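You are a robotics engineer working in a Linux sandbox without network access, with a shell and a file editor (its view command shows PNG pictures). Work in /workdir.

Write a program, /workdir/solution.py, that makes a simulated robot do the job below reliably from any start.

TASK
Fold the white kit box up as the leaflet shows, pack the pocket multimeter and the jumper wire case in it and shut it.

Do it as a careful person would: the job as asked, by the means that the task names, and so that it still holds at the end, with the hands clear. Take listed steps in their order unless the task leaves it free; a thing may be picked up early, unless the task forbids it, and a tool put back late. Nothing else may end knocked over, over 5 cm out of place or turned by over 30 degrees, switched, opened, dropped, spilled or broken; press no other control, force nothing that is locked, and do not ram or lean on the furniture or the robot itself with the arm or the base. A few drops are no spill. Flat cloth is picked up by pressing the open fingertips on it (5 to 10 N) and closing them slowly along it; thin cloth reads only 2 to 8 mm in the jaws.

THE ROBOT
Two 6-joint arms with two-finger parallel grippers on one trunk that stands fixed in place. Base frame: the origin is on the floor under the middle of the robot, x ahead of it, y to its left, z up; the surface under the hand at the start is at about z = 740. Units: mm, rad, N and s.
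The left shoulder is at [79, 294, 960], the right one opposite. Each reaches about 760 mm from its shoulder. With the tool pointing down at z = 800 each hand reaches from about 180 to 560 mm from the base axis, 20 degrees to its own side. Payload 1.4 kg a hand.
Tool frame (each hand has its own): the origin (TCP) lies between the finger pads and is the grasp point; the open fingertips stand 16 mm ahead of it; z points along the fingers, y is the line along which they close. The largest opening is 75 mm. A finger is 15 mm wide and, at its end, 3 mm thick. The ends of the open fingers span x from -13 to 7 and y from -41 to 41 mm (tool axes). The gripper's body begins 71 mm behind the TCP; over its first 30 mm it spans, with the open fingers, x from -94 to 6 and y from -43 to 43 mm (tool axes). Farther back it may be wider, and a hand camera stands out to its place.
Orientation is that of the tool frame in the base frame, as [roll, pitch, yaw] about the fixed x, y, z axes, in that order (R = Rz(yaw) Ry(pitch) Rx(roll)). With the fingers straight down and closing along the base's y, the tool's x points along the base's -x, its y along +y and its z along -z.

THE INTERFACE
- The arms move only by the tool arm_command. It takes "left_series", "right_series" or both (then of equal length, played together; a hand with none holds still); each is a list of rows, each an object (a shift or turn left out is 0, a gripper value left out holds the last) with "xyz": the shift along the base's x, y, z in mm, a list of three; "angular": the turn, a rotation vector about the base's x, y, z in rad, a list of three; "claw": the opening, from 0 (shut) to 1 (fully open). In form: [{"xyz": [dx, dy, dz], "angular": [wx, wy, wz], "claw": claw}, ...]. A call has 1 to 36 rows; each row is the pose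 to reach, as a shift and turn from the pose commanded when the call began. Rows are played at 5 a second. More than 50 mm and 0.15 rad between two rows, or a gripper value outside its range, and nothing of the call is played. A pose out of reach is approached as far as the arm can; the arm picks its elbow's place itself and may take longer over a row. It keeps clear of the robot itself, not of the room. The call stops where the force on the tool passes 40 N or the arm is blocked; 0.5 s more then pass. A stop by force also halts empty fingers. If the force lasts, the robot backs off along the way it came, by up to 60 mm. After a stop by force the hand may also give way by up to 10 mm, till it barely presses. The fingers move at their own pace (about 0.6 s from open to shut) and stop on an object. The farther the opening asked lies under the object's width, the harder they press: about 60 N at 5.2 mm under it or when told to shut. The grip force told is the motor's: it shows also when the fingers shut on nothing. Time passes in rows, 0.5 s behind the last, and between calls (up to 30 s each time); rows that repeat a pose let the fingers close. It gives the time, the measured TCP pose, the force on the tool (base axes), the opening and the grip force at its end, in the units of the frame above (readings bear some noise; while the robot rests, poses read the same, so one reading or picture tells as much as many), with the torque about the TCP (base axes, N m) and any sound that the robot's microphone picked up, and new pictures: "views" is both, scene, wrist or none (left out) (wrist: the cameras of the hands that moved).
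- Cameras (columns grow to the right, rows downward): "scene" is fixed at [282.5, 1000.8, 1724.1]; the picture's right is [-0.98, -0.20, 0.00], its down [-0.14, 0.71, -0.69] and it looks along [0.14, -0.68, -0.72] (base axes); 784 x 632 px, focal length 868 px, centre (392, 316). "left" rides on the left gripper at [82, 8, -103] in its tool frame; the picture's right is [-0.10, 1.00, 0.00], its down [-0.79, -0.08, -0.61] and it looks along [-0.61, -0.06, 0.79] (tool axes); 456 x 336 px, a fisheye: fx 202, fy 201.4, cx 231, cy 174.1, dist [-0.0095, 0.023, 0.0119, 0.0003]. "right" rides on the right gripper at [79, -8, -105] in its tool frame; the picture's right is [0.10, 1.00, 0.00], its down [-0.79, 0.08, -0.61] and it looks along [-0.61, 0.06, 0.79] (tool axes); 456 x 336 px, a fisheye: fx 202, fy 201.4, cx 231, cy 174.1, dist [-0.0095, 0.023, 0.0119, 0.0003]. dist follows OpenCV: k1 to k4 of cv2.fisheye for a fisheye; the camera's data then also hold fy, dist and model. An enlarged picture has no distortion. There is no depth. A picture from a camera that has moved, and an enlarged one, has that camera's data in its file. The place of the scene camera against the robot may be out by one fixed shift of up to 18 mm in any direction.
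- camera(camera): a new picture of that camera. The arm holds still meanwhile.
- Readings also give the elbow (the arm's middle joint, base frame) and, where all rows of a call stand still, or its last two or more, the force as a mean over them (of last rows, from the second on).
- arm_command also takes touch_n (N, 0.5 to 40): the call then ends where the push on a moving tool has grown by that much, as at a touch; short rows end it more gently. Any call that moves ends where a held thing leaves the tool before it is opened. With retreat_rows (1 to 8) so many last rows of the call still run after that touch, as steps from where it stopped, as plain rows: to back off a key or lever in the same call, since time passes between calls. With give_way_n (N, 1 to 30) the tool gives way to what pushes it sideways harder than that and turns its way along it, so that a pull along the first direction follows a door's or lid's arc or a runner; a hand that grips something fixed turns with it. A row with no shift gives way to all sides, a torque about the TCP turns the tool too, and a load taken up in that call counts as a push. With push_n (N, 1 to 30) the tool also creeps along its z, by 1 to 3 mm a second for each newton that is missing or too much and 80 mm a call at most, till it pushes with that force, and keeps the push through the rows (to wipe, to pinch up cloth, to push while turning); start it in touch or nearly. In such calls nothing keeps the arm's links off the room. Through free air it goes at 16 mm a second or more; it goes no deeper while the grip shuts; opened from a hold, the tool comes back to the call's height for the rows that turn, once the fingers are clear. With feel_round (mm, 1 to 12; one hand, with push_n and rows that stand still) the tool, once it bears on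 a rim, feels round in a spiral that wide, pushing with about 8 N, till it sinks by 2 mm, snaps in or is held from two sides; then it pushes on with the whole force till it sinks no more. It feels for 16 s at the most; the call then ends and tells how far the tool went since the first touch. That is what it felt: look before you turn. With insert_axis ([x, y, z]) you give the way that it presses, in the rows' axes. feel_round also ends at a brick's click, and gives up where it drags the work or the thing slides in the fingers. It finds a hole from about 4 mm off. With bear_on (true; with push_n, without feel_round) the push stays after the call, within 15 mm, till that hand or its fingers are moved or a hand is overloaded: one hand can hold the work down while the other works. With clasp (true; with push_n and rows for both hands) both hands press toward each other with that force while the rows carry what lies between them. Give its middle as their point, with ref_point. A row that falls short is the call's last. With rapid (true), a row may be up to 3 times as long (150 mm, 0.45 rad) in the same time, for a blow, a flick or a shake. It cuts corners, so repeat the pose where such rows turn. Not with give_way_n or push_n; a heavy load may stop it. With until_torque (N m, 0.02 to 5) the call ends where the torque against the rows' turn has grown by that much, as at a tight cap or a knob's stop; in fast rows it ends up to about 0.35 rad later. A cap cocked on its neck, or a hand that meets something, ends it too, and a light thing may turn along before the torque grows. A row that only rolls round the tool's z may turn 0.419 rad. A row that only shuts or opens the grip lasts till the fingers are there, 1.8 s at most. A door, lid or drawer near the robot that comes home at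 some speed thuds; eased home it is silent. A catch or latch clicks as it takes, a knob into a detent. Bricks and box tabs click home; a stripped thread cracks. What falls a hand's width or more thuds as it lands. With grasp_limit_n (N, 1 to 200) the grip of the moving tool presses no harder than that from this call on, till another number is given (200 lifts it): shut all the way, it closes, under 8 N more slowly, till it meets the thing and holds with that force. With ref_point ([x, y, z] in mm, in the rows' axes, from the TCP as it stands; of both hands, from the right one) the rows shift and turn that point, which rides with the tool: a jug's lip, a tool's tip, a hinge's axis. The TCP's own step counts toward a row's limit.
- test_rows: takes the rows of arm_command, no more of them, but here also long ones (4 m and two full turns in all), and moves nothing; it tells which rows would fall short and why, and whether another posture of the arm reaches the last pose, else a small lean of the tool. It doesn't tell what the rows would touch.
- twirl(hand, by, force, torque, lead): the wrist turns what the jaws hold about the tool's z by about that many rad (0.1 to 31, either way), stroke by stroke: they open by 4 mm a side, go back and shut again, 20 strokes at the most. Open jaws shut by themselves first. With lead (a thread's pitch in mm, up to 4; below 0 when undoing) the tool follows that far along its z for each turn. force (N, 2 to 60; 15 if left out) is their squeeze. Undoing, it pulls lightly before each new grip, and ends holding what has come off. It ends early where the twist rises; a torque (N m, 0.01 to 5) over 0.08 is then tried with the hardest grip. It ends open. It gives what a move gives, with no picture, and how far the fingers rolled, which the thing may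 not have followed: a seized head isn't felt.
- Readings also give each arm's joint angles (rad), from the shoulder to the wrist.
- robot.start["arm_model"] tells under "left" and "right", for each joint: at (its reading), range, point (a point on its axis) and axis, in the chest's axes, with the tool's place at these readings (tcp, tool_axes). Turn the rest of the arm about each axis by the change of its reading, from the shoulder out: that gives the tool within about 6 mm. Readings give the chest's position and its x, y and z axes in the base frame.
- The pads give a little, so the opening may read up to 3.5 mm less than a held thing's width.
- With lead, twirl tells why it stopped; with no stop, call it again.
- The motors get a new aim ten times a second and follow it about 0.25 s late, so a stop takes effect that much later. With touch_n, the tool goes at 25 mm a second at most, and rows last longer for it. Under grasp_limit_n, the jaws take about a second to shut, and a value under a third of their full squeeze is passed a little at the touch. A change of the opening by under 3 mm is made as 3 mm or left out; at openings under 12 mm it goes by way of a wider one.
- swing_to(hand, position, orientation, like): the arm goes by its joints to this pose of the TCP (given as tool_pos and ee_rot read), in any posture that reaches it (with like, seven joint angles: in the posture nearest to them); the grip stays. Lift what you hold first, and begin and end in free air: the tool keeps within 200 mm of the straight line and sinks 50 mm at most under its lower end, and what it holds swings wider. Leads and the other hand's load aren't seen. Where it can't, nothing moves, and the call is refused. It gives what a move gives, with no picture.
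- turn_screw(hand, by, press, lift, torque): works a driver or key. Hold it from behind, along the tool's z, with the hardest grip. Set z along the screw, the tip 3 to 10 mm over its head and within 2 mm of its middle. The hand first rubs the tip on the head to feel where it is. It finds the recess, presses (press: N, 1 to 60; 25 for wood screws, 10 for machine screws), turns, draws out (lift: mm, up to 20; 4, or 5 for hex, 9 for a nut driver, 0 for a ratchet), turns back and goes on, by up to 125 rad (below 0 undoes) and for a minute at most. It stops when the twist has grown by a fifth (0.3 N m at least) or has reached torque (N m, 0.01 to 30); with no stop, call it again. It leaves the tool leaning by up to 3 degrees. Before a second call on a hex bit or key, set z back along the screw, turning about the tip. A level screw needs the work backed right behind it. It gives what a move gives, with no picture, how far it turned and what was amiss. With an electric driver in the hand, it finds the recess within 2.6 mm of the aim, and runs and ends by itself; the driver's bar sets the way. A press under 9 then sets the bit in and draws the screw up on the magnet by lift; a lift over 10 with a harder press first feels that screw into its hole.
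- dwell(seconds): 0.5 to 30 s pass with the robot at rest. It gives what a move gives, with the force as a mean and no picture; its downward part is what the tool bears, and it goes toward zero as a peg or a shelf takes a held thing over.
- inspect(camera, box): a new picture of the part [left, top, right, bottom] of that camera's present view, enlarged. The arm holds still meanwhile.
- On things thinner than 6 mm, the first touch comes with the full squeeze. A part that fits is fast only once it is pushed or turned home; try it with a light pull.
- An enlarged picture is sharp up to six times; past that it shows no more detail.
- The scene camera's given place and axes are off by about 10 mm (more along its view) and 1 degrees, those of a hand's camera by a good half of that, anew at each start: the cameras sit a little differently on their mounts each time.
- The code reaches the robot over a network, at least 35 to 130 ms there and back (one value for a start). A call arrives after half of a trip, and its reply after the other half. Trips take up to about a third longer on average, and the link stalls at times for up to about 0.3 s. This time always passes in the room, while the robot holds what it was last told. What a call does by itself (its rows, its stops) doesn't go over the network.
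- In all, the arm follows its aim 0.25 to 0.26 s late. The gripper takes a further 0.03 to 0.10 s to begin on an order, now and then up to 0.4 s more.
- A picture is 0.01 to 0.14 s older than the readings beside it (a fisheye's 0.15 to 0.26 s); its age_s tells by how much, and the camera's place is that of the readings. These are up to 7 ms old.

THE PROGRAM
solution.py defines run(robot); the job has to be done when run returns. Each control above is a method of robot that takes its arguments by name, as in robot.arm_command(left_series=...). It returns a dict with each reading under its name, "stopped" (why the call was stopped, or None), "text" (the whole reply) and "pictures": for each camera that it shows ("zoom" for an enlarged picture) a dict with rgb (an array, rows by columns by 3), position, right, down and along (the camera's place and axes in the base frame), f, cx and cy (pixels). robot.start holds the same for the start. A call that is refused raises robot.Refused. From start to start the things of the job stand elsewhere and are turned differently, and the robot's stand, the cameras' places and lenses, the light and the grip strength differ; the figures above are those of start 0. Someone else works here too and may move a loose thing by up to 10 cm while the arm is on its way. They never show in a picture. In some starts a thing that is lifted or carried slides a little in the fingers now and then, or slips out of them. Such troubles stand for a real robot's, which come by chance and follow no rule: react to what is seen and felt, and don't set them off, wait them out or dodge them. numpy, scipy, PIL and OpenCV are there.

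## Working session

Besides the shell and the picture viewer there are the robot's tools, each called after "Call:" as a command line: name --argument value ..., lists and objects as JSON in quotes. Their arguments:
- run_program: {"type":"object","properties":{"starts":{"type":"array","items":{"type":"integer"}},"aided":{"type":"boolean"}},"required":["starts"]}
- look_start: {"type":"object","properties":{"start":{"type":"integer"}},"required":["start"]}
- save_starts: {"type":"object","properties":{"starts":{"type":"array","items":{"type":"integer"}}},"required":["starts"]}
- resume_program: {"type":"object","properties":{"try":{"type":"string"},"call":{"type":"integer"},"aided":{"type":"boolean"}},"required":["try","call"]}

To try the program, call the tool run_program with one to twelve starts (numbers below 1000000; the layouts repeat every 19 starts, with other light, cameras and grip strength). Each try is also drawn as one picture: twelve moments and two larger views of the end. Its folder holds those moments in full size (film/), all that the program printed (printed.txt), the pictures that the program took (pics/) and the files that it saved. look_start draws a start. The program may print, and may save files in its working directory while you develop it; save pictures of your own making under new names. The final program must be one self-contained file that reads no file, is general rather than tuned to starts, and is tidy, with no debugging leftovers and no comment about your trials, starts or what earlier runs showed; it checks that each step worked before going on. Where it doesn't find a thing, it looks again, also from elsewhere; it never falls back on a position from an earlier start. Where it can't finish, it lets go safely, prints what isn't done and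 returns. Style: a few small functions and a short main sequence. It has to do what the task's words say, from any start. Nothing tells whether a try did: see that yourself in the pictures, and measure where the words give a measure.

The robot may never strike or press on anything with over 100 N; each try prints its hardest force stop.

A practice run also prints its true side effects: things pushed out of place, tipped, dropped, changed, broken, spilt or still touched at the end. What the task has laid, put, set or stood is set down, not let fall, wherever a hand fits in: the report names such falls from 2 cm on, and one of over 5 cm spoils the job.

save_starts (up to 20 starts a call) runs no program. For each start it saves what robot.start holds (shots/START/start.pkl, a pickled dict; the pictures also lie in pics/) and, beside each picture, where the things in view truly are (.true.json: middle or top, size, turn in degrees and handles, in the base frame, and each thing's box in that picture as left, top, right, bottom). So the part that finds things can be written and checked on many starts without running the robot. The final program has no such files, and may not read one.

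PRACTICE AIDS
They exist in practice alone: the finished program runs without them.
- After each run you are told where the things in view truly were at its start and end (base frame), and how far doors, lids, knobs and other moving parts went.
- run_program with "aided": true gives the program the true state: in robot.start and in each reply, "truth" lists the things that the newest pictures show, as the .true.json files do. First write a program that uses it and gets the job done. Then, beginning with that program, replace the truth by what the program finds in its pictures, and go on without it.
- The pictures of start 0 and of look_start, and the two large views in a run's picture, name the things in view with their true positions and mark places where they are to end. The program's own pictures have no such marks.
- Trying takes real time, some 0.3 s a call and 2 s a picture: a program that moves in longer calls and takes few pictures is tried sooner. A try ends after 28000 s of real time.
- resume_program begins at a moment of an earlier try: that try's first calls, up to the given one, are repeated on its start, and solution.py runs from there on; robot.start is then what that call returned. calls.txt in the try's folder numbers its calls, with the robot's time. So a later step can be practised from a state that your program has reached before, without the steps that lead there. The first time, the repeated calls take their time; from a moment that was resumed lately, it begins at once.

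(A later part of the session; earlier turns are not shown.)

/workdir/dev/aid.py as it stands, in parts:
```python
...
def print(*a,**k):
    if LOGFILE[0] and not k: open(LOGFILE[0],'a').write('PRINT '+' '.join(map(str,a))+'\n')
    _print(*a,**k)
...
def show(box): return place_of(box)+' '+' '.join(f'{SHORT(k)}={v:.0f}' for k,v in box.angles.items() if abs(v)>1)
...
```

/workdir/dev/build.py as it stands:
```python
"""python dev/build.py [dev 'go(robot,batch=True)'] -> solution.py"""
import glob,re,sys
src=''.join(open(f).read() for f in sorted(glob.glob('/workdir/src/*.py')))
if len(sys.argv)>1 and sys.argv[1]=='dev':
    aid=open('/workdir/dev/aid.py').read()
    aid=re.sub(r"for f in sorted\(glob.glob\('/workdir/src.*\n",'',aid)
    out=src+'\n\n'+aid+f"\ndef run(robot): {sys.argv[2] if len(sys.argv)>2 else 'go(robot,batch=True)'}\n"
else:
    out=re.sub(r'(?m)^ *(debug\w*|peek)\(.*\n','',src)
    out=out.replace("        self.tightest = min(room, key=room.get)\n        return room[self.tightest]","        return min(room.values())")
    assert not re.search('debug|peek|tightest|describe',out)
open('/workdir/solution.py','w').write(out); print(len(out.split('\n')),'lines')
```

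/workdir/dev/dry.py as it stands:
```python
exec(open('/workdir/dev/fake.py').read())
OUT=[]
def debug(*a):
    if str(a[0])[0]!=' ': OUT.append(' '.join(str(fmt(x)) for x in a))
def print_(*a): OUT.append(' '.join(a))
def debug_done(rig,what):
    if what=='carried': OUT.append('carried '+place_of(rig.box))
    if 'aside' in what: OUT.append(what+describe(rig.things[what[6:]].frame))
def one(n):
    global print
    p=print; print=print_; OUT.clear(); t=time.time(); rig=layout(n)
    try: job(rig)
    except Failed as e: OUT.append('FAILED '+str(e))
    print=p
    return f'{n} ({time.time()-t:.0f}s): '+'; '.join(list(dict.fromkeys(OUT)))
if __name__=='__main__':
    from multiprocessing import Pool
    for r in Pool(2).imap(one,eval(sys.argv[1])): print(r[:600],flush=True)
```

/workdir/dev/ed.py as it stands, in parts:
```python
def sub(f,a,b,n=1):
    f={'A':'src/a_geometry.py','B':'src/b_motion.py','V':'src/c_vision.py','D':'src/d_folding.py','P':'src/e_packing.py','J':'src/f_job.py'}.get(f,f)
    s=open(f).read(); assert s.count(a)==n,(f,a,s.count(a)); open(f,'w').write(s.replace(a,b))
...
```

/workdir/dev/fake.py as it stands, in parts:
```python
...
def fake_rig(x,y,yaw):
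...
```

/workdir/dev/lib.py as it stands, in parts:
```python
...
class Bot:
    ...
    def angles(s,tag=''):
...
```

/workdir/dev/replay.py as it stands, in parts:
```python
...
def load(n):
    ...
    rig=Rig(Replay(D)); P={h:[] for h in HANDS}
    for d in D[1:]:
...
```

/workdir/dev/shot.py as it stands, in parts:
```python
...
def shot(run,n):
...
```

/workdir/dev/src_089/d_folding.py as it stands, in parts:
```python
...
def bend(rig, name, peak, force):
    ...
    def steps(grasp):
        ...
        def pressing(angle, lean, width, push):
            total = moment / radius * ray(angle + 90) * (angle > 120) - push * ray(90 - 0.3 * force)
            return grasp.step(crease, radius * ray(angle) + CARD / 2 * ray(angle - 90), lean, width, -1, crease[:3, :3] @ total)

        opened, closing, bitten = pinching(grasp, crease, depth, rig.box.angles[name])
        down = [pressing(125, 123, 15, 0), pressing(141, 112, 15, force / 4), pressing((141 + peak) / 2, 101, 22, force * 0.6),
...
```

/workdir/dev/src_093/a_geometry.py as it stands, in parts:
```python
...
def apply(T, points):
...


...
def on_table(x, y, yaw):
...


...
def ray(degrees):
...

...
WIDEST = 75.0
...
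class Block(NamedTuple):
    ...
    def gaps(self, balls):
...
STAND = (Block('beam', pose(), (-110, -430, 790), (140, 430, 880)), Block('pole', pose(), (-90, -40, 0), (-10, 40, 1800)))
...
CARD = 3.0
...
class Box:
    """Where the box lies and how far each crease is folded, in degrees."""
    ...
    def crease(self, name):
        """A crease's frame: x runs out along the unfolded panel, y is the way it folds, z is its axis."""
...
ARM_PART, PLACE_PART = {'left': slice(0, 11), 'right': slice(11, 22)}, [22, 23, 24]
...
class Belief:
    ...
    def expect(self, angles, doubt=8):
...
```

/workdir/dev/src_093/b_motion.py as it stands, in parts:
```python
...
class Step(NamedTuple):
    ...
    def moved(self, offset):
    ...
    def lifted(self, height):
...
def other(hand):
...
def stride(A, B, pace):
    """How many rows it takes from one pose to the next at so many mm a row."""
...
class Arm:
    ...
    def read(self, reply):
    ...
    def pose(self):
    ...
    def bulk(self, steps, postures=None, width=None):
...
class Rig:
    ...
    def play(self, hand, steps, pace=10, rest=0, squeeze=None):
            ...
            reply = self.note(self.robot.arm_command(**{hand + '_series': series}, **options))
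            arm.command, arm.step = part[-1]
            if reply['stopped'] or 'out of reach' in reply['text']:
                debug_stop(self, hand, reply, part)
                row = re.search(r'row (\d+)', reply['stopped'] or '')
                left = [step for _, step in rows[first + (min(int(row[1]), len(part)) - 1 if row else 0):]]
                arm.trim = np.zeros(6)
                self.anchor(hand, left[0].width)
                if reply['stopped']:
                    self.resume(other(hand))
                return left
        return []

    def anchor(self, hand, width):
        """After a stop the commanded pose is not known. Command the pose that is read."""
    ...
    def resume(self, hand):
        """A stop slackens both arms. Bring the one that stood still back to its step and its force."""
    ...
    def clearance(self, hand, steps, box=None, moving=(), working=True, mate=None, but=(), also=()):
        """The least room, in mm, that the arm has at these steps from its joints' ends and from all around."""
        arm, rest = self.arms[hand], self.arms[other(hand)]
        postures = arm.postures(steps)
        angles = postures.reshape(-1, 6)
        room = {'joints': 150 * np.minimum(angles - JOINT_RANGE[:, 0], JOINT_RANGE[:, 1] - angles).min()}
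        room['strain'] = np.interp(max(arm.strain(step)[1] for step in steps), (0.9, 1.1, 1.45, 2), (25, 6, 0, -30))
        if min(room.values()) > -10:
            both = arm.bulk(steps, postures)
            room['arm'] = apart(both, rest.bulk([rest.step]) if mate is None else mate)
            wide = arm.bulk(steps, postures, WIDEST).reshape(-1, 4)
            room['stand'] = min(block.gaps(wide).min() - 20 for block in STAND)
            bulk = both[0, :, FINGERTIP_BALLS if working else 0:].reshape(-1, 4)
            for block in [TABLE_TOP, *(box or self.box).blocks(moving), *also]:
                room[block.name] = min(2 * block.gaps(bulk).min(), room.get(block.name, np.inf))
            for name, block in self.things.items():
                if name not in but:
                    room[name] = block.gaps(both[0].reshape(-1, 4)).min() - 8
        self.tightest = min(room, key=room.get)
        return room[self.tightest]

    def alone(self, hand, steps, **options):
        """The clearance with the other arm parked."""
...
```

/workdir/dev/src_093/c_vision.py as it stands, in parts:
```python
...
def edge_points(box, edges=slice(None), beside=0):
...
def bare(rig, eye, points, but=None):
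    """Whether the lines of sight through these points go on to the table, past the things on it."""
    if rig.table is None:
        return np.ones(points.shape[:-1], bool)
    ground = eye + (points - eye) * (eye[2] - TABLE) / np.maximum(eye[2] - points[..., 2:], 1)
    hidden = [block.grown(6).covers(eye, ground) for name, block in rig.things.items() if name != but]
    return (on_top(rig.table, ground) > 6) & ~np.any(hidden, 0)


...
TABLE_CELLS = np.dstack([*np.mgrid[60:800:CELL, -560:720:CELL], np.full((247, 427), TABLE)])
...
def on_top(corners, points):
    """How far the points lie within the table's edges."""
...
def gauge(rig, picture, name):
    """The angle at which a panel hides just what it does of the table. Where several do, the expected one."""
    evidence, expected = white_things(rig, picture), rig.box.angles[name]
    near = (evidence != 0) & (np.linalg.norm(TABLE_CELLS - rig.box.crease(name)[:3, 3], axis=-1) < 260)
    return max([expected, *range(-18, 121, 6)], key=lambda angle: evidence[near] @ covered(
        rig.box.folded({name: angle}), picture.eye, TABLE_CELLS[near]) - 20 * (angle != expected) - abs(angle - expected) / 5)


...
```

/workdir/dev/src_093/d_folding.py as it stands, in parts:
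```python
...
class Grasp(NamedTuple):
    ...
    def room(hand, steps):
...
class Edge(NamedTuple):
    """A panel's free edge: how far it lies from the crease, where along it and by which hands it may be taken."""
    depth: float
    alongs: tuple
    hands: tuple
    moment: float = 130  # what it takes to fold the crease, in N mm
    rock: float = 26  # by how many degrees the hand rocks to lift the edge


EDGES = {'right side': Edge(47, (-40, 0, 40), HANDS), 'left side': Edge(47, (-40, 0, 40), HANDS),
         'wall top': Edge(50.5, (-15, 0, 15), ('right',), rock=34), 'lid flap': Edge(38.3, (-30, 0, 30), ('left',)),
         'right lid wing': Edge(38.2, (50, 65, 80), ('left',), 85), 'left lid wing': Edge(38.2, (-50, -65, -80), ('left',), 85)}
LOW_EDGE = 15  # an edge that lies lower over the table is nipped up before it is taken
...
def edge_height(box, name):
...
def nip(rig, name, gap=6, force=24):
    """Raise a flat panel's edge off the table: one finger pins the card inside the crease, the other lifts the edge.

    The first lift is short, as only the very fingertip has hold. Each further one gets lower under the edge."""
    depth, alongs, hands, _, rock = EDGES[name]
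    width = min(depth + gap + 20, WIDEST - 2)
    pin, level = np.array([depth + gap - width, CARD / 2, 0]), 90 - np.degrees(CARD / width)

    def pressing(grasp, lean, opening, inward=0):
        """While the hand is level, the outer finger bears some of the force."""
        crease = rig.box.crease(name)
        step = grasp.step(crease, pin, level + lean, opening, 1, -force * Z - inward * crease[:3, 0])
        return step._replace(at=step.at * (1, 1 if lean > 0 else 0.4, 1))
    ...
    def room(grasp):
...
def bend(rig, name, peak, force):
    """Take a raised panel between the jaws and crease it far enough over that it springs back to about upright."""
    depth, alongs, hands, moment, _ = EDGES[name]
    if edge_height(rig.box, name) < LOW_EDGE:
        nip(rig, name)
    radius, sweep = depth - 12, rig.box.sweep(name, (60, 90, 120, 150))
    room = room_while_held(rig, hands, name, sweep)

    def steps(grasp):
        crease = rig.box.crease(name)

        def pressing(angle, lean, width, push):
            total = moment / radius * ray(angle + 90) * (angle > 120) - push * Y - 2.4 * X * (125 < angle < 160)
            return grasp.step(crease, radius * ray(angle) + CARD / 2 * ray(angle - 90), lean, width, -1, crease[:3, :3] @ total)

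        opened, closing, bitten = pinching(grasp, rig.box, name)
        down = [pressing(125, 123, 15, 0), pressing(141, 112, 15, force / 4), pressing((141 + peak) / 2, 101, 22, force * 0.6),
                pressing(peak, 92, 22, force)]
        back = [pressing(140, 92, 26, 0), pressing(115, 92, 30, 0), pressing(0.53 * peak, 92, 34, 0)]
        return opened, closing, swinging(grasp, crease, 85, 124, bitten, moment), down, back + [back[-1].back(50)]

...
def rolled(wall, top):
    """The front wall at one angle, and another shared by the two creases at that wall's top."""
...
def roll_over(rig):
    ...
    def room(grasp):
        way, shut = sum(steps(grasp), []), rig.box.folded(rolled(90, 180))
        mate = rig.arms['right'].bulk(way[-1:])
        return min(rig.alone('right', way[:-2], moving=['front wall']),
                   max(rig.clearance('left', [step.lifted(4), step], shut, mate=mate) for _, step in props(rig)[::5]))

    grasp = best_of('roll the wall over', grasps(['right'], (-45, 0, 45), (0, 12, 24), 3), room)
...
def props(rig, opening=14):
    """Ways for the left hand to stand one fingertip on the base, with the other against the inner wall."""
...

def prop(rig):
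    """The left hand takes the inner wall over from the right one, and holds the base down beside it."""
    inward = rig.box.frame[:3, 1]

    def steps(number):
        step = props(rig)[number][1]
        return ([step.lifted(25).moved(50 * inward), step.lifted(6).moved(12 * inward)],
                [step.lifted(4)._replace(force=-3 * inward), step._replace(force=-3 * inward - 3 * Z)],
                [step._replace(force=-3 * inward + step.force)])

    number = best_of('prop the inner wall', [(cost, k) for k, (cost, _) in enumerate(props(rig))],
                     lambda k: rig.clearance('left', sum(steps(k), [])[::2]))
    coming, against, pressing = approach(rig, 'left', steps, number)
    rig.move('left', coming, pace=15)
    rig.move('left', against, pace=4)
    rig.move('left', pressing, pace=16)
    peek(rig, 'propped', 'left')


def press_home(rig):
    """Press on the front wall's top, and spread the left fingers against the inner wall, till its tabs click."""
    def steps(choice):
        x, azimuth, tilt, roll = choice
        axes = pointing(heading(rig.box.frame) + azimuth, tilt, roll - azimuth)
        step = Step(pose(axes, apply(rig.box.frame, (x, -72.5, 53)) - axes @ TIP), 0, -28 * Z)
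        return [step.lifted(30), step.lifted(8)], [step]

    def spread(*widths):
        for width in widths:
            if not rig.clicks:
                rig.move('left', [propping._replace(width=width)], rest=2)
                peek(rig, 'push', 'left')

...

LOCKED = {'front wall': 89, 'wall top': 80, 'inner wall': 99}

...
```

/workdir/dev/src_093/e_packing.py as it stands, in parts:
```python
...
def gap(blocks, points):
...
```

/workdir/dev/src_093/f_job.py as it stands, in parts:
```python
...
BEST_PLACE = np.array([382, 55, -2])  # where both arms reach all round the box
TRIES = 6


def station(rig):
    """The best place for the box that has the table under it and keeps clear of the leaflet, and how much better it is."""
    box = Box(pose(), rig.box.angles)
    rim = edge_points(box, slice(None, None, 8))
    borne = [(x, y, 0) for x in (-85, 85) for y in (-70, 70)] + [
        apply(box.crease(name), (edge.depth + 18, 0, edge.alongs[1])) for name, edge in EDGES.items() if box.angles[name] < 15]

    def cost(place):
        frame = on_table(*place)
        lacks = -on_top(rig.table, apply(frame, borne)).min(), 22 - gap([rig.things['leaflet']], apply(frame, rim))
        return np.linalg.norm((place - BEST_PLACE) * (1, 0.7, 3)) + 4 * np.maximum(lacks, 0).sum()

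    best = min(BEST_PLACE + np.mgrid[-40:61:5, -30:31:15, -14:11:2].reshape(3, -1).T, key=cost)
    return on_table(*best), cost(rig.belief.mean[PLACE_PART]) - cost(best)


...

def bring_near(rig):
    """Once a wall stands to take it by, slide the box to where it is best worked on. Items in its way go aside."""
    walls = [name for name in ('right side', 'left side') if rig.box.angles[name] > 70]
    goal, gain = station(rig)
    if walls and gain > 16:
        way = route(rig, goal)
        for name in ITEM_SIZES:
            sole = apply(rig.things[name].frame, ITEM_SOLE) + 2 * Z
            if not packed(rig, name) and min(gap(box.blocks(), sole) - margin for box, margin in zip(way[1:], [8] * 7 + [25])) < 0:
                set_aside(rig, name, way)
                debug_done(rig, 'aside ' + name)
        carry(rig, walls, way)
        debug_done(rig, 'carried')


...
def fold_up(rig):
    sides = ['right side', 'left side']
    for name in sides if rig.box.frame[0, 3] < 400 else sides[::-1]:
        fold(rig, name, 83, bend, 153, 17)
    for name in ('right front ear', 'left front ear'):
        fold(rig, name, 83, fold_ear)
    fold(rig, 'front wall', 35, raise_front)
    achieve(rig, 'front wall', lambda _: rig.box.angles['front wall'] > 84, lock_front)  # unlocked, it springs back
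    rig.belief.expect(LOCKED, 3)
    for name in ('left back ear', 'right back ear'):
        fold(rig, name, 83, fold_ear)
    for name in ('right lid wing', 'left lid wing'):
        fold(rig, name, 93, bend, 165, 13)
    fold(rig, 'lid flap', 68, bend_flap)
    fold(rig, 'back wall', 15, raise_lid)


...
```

```bash
cd /workdir; cat dev/ed.py; cat > /tmp/e94.py <<'EOF'
import sys
sys.path.insert(0,'dev'); from ed import *
# 1 wings
sub(D,"""    rock: float = 26  # by how many degrees the hand rocks to lift the edge
""","""    rock: float = 26  # by how many degrees the hand rocks to lift the edge
    slide: float = 0  # how far a finger slides toward the edge as it presses the panel over
""")
sub(D,"""         'right lid wing': Edge(38.2, (50, 65, 80), ('left',), 85), 'left lid wing': Edge(38.2, (-50, -65, -80), ('left',), 85)}""",
"""         'right lid wing': Edge(38.2, (50, 65, 80), ('left',), 85, slide=9),
         'left lid wing': Edge(38.2, (-50, -65, -80), ('left',), 85, slide=9)}""")
sub(D,"depth, alongs, hands, _, rock = EDGES[name]","depth, alongs, hands, _, rock, _ = EDGES[name]")
sub(D,"depth, alongs, hands, moment, _ = EDGES[name]","depth, alongs, hands, moment, _, slide = EDGES[name]")
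sub(D,"""            total = moment / radius * ray(angle + 90) * (angle > 120) - push * Y - 2.4 * X * (125 < angle < 160)
            return grasp.step(crease, radius * ray(angle) + CARD / 2 * ray(angle - 90), lean, width, -1, crease[:3, :3] @ total)
""","""            total = moment / radius * ray(angle + 90) * (angle > 120) - push * ray(90 - 0.3 * force)
            point = (radius - slide * (angle - 125) / (peak - 125)) * ray(angle) + CARD / 2 * ray(angle - 90)
            return grasp.step(crease, point, lean, width, -1, crease[:3, :3] @ total)
""")
sub(D,"""        back = [pressing(140, 92, 26, 0), pressing(115, 92, 30, 0), pressing(0.53 * peak, 92, 34, 0)]
""","""        arc = [pressing(140, 92, 26, 0), pressing(115, 92, 30, 0), pressing(0.53 * peak, 92, 34, 0)]
        back = [down[-1].lifted(height) for height in (0, 15, 30)] if slide else arc
""")
sub(J,"bend, 165, 13","bend, 165, 11")
# 2 prop
sub(D,"""        return min(rig.alone('right', way[:-2], moving=['front wall']),
                   max(rig.clearance('left', [step.lifted(4), step], shut, mate=mate) for _, step in props(rig)[::5]))
""","""        return min(rig.alone('right', way[:-2], moving=['front wall']),
                   max(rig.clearance('left', sum(propping(rig, step), [])[::2], shut, mate=mate) for _, step in props(rig)[::5]))
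""")
sub(D,'''def prop(rig):
    """The left hand takes the inner wall over from the right one, and holds the base down beside it."""
    inward = rig.box.frame[:3, 1]

    def steps(number):
        step = props(rig)[number][1]
        return ([step.lifted(25).moved(50 * inward), step.lifted(6).moved(12 * inward)],
                [step.lifted(4)._replace(force=-3 * inward), step._replace(force=-3 * inward - 3 * Z)],
                [step._replace(force=-3 * inward + step.force)])

''','''def propping(rig, step):
    inward = rig.box.frame[:3, 1]
    return ([step.lifted(25).moved(50 * inward), step.lifted(6).moved(12 * inward)],
            [step.lifted(4)._replace(force=-3 * inward), step._replace(force=-3 * inward - 3 * Z)],
            [step._replace(force=-3 * inward + step.force)])


def prop(rig):
    """The left hand takes the inner wall over from the right one, and holds the base down beside it."""
    def steps(number):
        return propping(rig, props(rig)[number][1])

''')
sub(D,"lambda k: rig.clearance('left', sum(steps(k), [])[::2]))","lambda k: rig.clearance('left', sum(steps(k), [])[::2]) + 3)")
s=open(D).read()
a=s.index('def press_home'); b=s.index('LOCKED = ')
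s=s[:a]+s[a:b].replace('propping','propped')+s[b:]
open(D,'w').write(s)
sub(D,"""    prop(rig)
    press_home(rig)
    rig.belief.expect(LOCKED if rig.clicks else rolled(60, 105), 5)
""","""    try:
        prop(rig)
        press_home(rig)
    finally:
        rig.belief.expect(LOCKED if rig.clicks else rolled(50, 104), 5 if rig.clicks else 10)
""")
# 3 station
sub(J,'''def station(rig):
    """The best place for the box that has the table under it and keeps clear of the leaflet, and how much better it is."""
    box = Box(pose(), rig.box.angles)
    rim = edge_points(box, slice(None, None, 8))
    borne = [(x, y, 0) for x in (-85, 85) for y in (-70, 70)] + [
        apply(box.crease(name), (edge.depth + 18, 0, edge.alongs[1])) for name, edge in EDGES.items() if box.angles[name] < 15]

    def cost(place):
        frame = on_table(*place)
        lacks = -on_top(rig.table, apply(frame, borne)).min(), 22 - gap([rig.things['leaflet']], apply(frame, rim))
''','''def station(rig, name):
    """The best place for the box to work on a panel, and how much better it is than the present one.

    The base has to lie on the table, and so has an edge that is to be nipped up, and nothing may come near the leaflet."""
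    box, name = Box(pose(), rig.box.angles), 'wall top' if name == 'front wall' else name
    rim, borne = edge_points(box, slice(None, None, 8)), [(x, y, 0) for x in (-85, 85) for y in (-70, 70)]
    if name in EDGES and edge_height(rig.box, name) < LOW_EDGE:
        borne.append(apply(box.crease(name), (EDGES[name].depth + 18, 0, EDGES[name].alongs[1])))

    def cost(place):
        frame = on_table(*place)
        points = apply(frame, borne)
        lacks = (-on_top(rig.table, points).min(), NEAREST - points[:, 0].min(),
                 22 - gap([rig.things['leaflet']], apply(frame, rim)))
''')
sub(J,"TRIES = 6","NEAREST = 212  # nearer to the robot, its stand is in the hands' way\nTRIES = 6")
sub(J,"def bring_near(rig):","def bring_near(rig, panel):")
sub(J,"goal, gain = station(rig)","goal, gain = station(rig, panel)")
sub(J,"            bring_near(rig)\n","            bring_near(rig, name)\n")
sub(B,"""            wide = arm.bulk(steps, postures, WIDEST).reshape(-1, 4)
            room['stand'] = min(block.gaps(wide).min() - 20 for block in STAND)""","""            wide = arm.bulk(steps, np.linspace(*postures, 3), WIDEST).reshape(-1, 4)
            room['stand'] = min(block.gaps(wide).min() - 24 for block in STAND)""")
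# 4 gauge
sub(V,"""    near = (evidence != 0) & (np.linalg.norm(TABLE_CELLS - rig.box.crease(name)[:3, 3], axis=-1) < 260)
""","""    near = (evidence != 0) & (np.linalg.norm(TABLE_CELLS - rig.box.crease(name)[:3, 3], axis=-1) < 260)
    near &= on_top(rig.table, TABLE_CELLS) > 20
""")
sub(V,"(on_top(rig.table, ground) > 6)","(on_top(rig.table, ground) > 14)")
# 5 play
sub(B,"""                if reply['stopped']:
                    self.resume(other(hand))
                return left
""","""                if reply['stopped']:
                    self.resume(other(hand))
                elif np.linalg.norm(left[-1].force) < 1.5 and stride(arm.pose, left[-1].pose, 20) < 1:
                    break
                return left
""")
EOF
python /tmp/e94.py; grep -n "def play" -A40 src/b_motion.py | tail -22; (OMP_NUM_THREADS=1 timeout 560 python dev/dry.py "[3,4,9,15,0,1,2,5,6,7,8]")
```

```text
def sub(f,a,b,n=1):
    f={'A':'src/a_geometry.py','B':'src/b_motion.py','V':'src/c_vision.py','D':'src/d_folding.py','P':'src/e_packing.py','J':'src/f_job.py'}.get(f,f)
    s=open(f).read(); assert s.count(a)==n,(f,a,s.count(a)); open(f,'w').write(s.replace(a,b))
def cut(f,a,b,new):
    f={'A':'src/a_geometry.py','B':'src/b_motion.py','V':'src/c_vision.py','D':'src/d_folding.py','P':'src/e_packing.py','J':'src/f_job.py'}.get(f,f)
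    s=open(f).read(); i=s.index(a); j=s.index(b,i) if b else len(s); open(f,'w').write(s[:i]+new+s[j:])
A,B,V,D,P,J='ABVDPJ'
147-                       'claw': float(np.clip(step.width / WIDEST, 0, 1))} for T, step in part]
148-            reply = self.note(self.robot.arm_command(**{hand + '_series': series}, **options))
149-            arm.command, arm.step = part[-1]
150-            if reply['stopped'] or 'out of reach' in reply['text']:
151-                debug_stop(self, hand, reply, part)
152-                row = re.search(r'row (\d+)', reply['stopped'] or '')
153-                left = [step for _, step in rows[first + (min(int(row[1]), len(part)) - 1 if row else 0):]]
154-                arm.trim = np.zeros(6)
155-                self.anchor(hand, left[0].width)
156-                if reply['stopped']:
157-                    self.resume(other(hand))
158-                return left
159-        return []
160-
161-    def anchor(self, hand, width):
162-        """After a stop the commanded pose is not known. Command the pose that is read."""
163-        arm = self.arms[hand]
164-        arm.command, arm.step = arm.reading, Step(arm.pose, width)
165-        with contextlib.suppress(self.robot.Refused):
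166-            self.note(self.robot.swing_to(
167-                hand=hand, position=arm.reading[:3, 3].tolist(), like=list(arm.joints),
168-                orientation=Rotation.from_matrix(arm.reading[:3, :3]).as_euler('xyz').tolist()))
3 (26s): aside jumper wire case@500,-220,135; aside pocket multimeter@360,-220,0; carried 402,55,-10.0; carried 382,55,-2.0; The box is folded up, packed and shut.
4 (24s): carried 397,55,-10.0; carried 382,55,-2.0; The box is folded up, packed and shut.
9 (22s): carried 382,55,-2.0; The box is folded up, packed and shut.
15 (22s): carried 382,55,-2.0; The box is folded up, packed and shut.
0 (26s): aside jumper wire case@380,-260,-45; aside pocket multimeter@280,-220,-45; carried 382,55,-2.0; The box is folded up, packed and shut.
1 (29s): carried 377,55,0.0; The box is folded up, packed and shut.
2 (26s): aside jumper wire case@380,-260,0; carried 382,55,-2.0; The box is folded up, packed and shut.
5 (25s): aside jumper wire case@340,-260,-45; carried 382,55,-2.0; The box is folded up, packed and shut.
6 (25s): aside jumper wire case@380,-260,0; carried 382,55,-2.0; The box is folded up, packed and shut.
7 (25s): carried 382,55,-2.0; The box is folded up, packed and shut.
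8 (28s): aside jumper wire case@380,-260,0; aside pocket multimeter@280,-260,0; carried 382,55,-2.0; The box is folded up, packed and shut.Traceback (most recent call last):
  File "/tmp/e94.py", line 54, in <module>
    s=open(D).read()
      ~~~~^^^
FileNotFoundError: [Errno 2] No such file or directory: 'D'
```

```bash
cd /workdir; python - <<'EOF'
s=open('/tmp/e94.py').read()
i=s.index("s=open(D).read()")
t="import sys\nsys.path.insert(0,'dev'); from ed import *\n"+s[i:].replace("open(D","open('src/d_folding.py'")
t+='''
sub(B,"self.anchor(hand, left[0].width)","self.anchor(hand, left[0].width if reply['stopped'] else arm.step.width)")
'''
open('/tmp/e94b.py','w').write(t)
EOF
python /tmp/e94b.py; grep -n "propp" src/d_folding.py; cat dev/shot.py; cat > dev/dry2.py <<'EOF'
# dry run from the state after the survey of an earlier try
exec(open('/workdir/dev/dry.py').read().split("if __name__")[0])
def layout(name):
    _,S,_=pickle.load(open(f'/workdir/runs/{name}/shot011.pkl','rb'))
    rig=fake_rig(*S[2][0][PLACE_PART]); rig.table=S[0]['table']; rig.things={k:Block(*b) for k,b in S[3].items()}
    return rig
if __name__=='__main__':
    from multiprocessing import Pool
    for r in Pool(2).imap(one,sys.argv[1:]): print(r[:700],flush=True)
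EOF
OMP_NUM_THREADS=1 timeout 560 python dev/dry2.py 093_start33 093_start22 093_start23 093_start20 093_start25 093_start28 093_start35 093_start36 093_start31 091_start13 091_start18 091_start11 091_start10 091_start8
```

```text
409:                   max(rig.clearance('left', sum(propping(rig, step), [])[::2], shut, mate=mate) for _, step in props(rig)[::5]))
440:def propping(rig, step):
450:        return propping(rig, props(rig)[number][1])
458:    peek(rig, 'propped', 'left')
472:                rig.move('left', [propped._replace(width=width)], rest=2)
478:            rig.move('left', [propped.lifted(1)._replace(force=-6 * inward)], pace=16, rest=2)
479:            rig.move('left', [propped], pace=16)
482:    propped, inward = rig.arms['left'].step, rig.box.frame[:3, 1]
507:    rig.move('left', [propped], rest=2)
508:    rig.move('left', [propped.lifted(0), propped.back(60)], pace=20)
exec(open('/workdir/dev/aid.py').read())
START=pickle.load(open('/workdir/shots/15/start.pkl','rb'))
class R: start=START
def shot(run,n):
    P,S,seen=pickle.load(open(glob.glob(f'/workdir/runs/{run}*/shot{n:03d}.pkl')[0],'rb'))
    rig=Rig(R); restore(rig,S); p=Picture.__new__(Picture); vars(p).update(P); p.rgb=p.rgb.astype('f4'); t=np.median(p.rgb[greenness(*p.rgb.T).T>.9],0); p.rgb[...,2]*=.92*t[1]/t[2]; RIG[0]=rig
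    return rig,(p.place(rig) if rig.arms[p.hand].mount is not None else p),seen and Box(*seen)
093_start33 (31s): aside jumper wire case@400,-280,135; aside pocket multimeter@300,-240,-45; carried 372,40,4.0; carried 372,55,-2.0; The box is folded up, packed and shut.
093_start22 (28s): aside jumper wire case@360,-220,-135; aside pocket multimeter@480,-220,0; carried 382,55,-2.0; carried 402,55,-8.0; The box is folded up, packed and shut.
093_start23 (26s): carried 382,55,-2.0; carried 392,55,-6.0; The box is folded up, packed and shut.
093_start20 (32s): aside jumper wire case@440,-260,180; carried 377,55,2.0; The box is folded up, packed and shut.
093_start25 (27s): aside jumper wire case@380,-260,0; aside pocket multimeter@280,-260,0; carried 382,55,-2.0; The box is folded up, packed and shut.
093_start28 (23s): carried 382,55,-2.0; The box is folded up, packed and shut.
093_start35 (24s): aside pocket multimeter@380,-300,-90; carried 382,55,-2.0; The box is folded up, packed and shut.
093_start36 (27s): aside jumper wire case@340,-300,-135; carried 382,55,0.0; The box is folded up, packed and shut.
093_start31 (25s): carried 397,55,-2.0; The box is folded up, packed and shut.
091_start13 (27s): carried 382,55,-2.0; carried 397,55,-10.0; The box is folded up, packed and shut.
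091_start18 (25s): carried 397,55,-2.0; The box is folded up, packed and shut.
091_start11 (26s): aside pocket multimeter@380,-260,0; carried 382,55,-2.0; The box is folded up, packed and shut.
091_start10 (32s): aside jumper wire case@320,-300,-90; aside pocket multimeter@420,-220,-135; carried 377,55,6.0; carried 377,55,-2.0; The box is folded up, packed and shut.
091_start8 (30s): aside jumper wire case@380,-260,0; aside pocket multimeter@280,-260,0; carried 382,55,-2.0; The box is folded up, packed and shut.
```

```bash
cd /workdir; python - <<'EOF'
exec(open('dev/shot.py').read())
rig,p,seen=shot('093_start22',37)
print(show(rig.box)); print(show(seen)); print(gauge(rig,p,'left front ear'))
EOF
cp -r src dev/src_094; python dev/build.py dev 'go(robot,batch=True)'
```

```text
401,57,-8.3 rs=90 ls=89 rfe=73 lfe=88 rbe=-38 lbe=-16
400,58,-8.2 rs=89 ls=88 rfe=71 lfe=87 rbe=-38 lbe=-17
87.75
2125 lines
```

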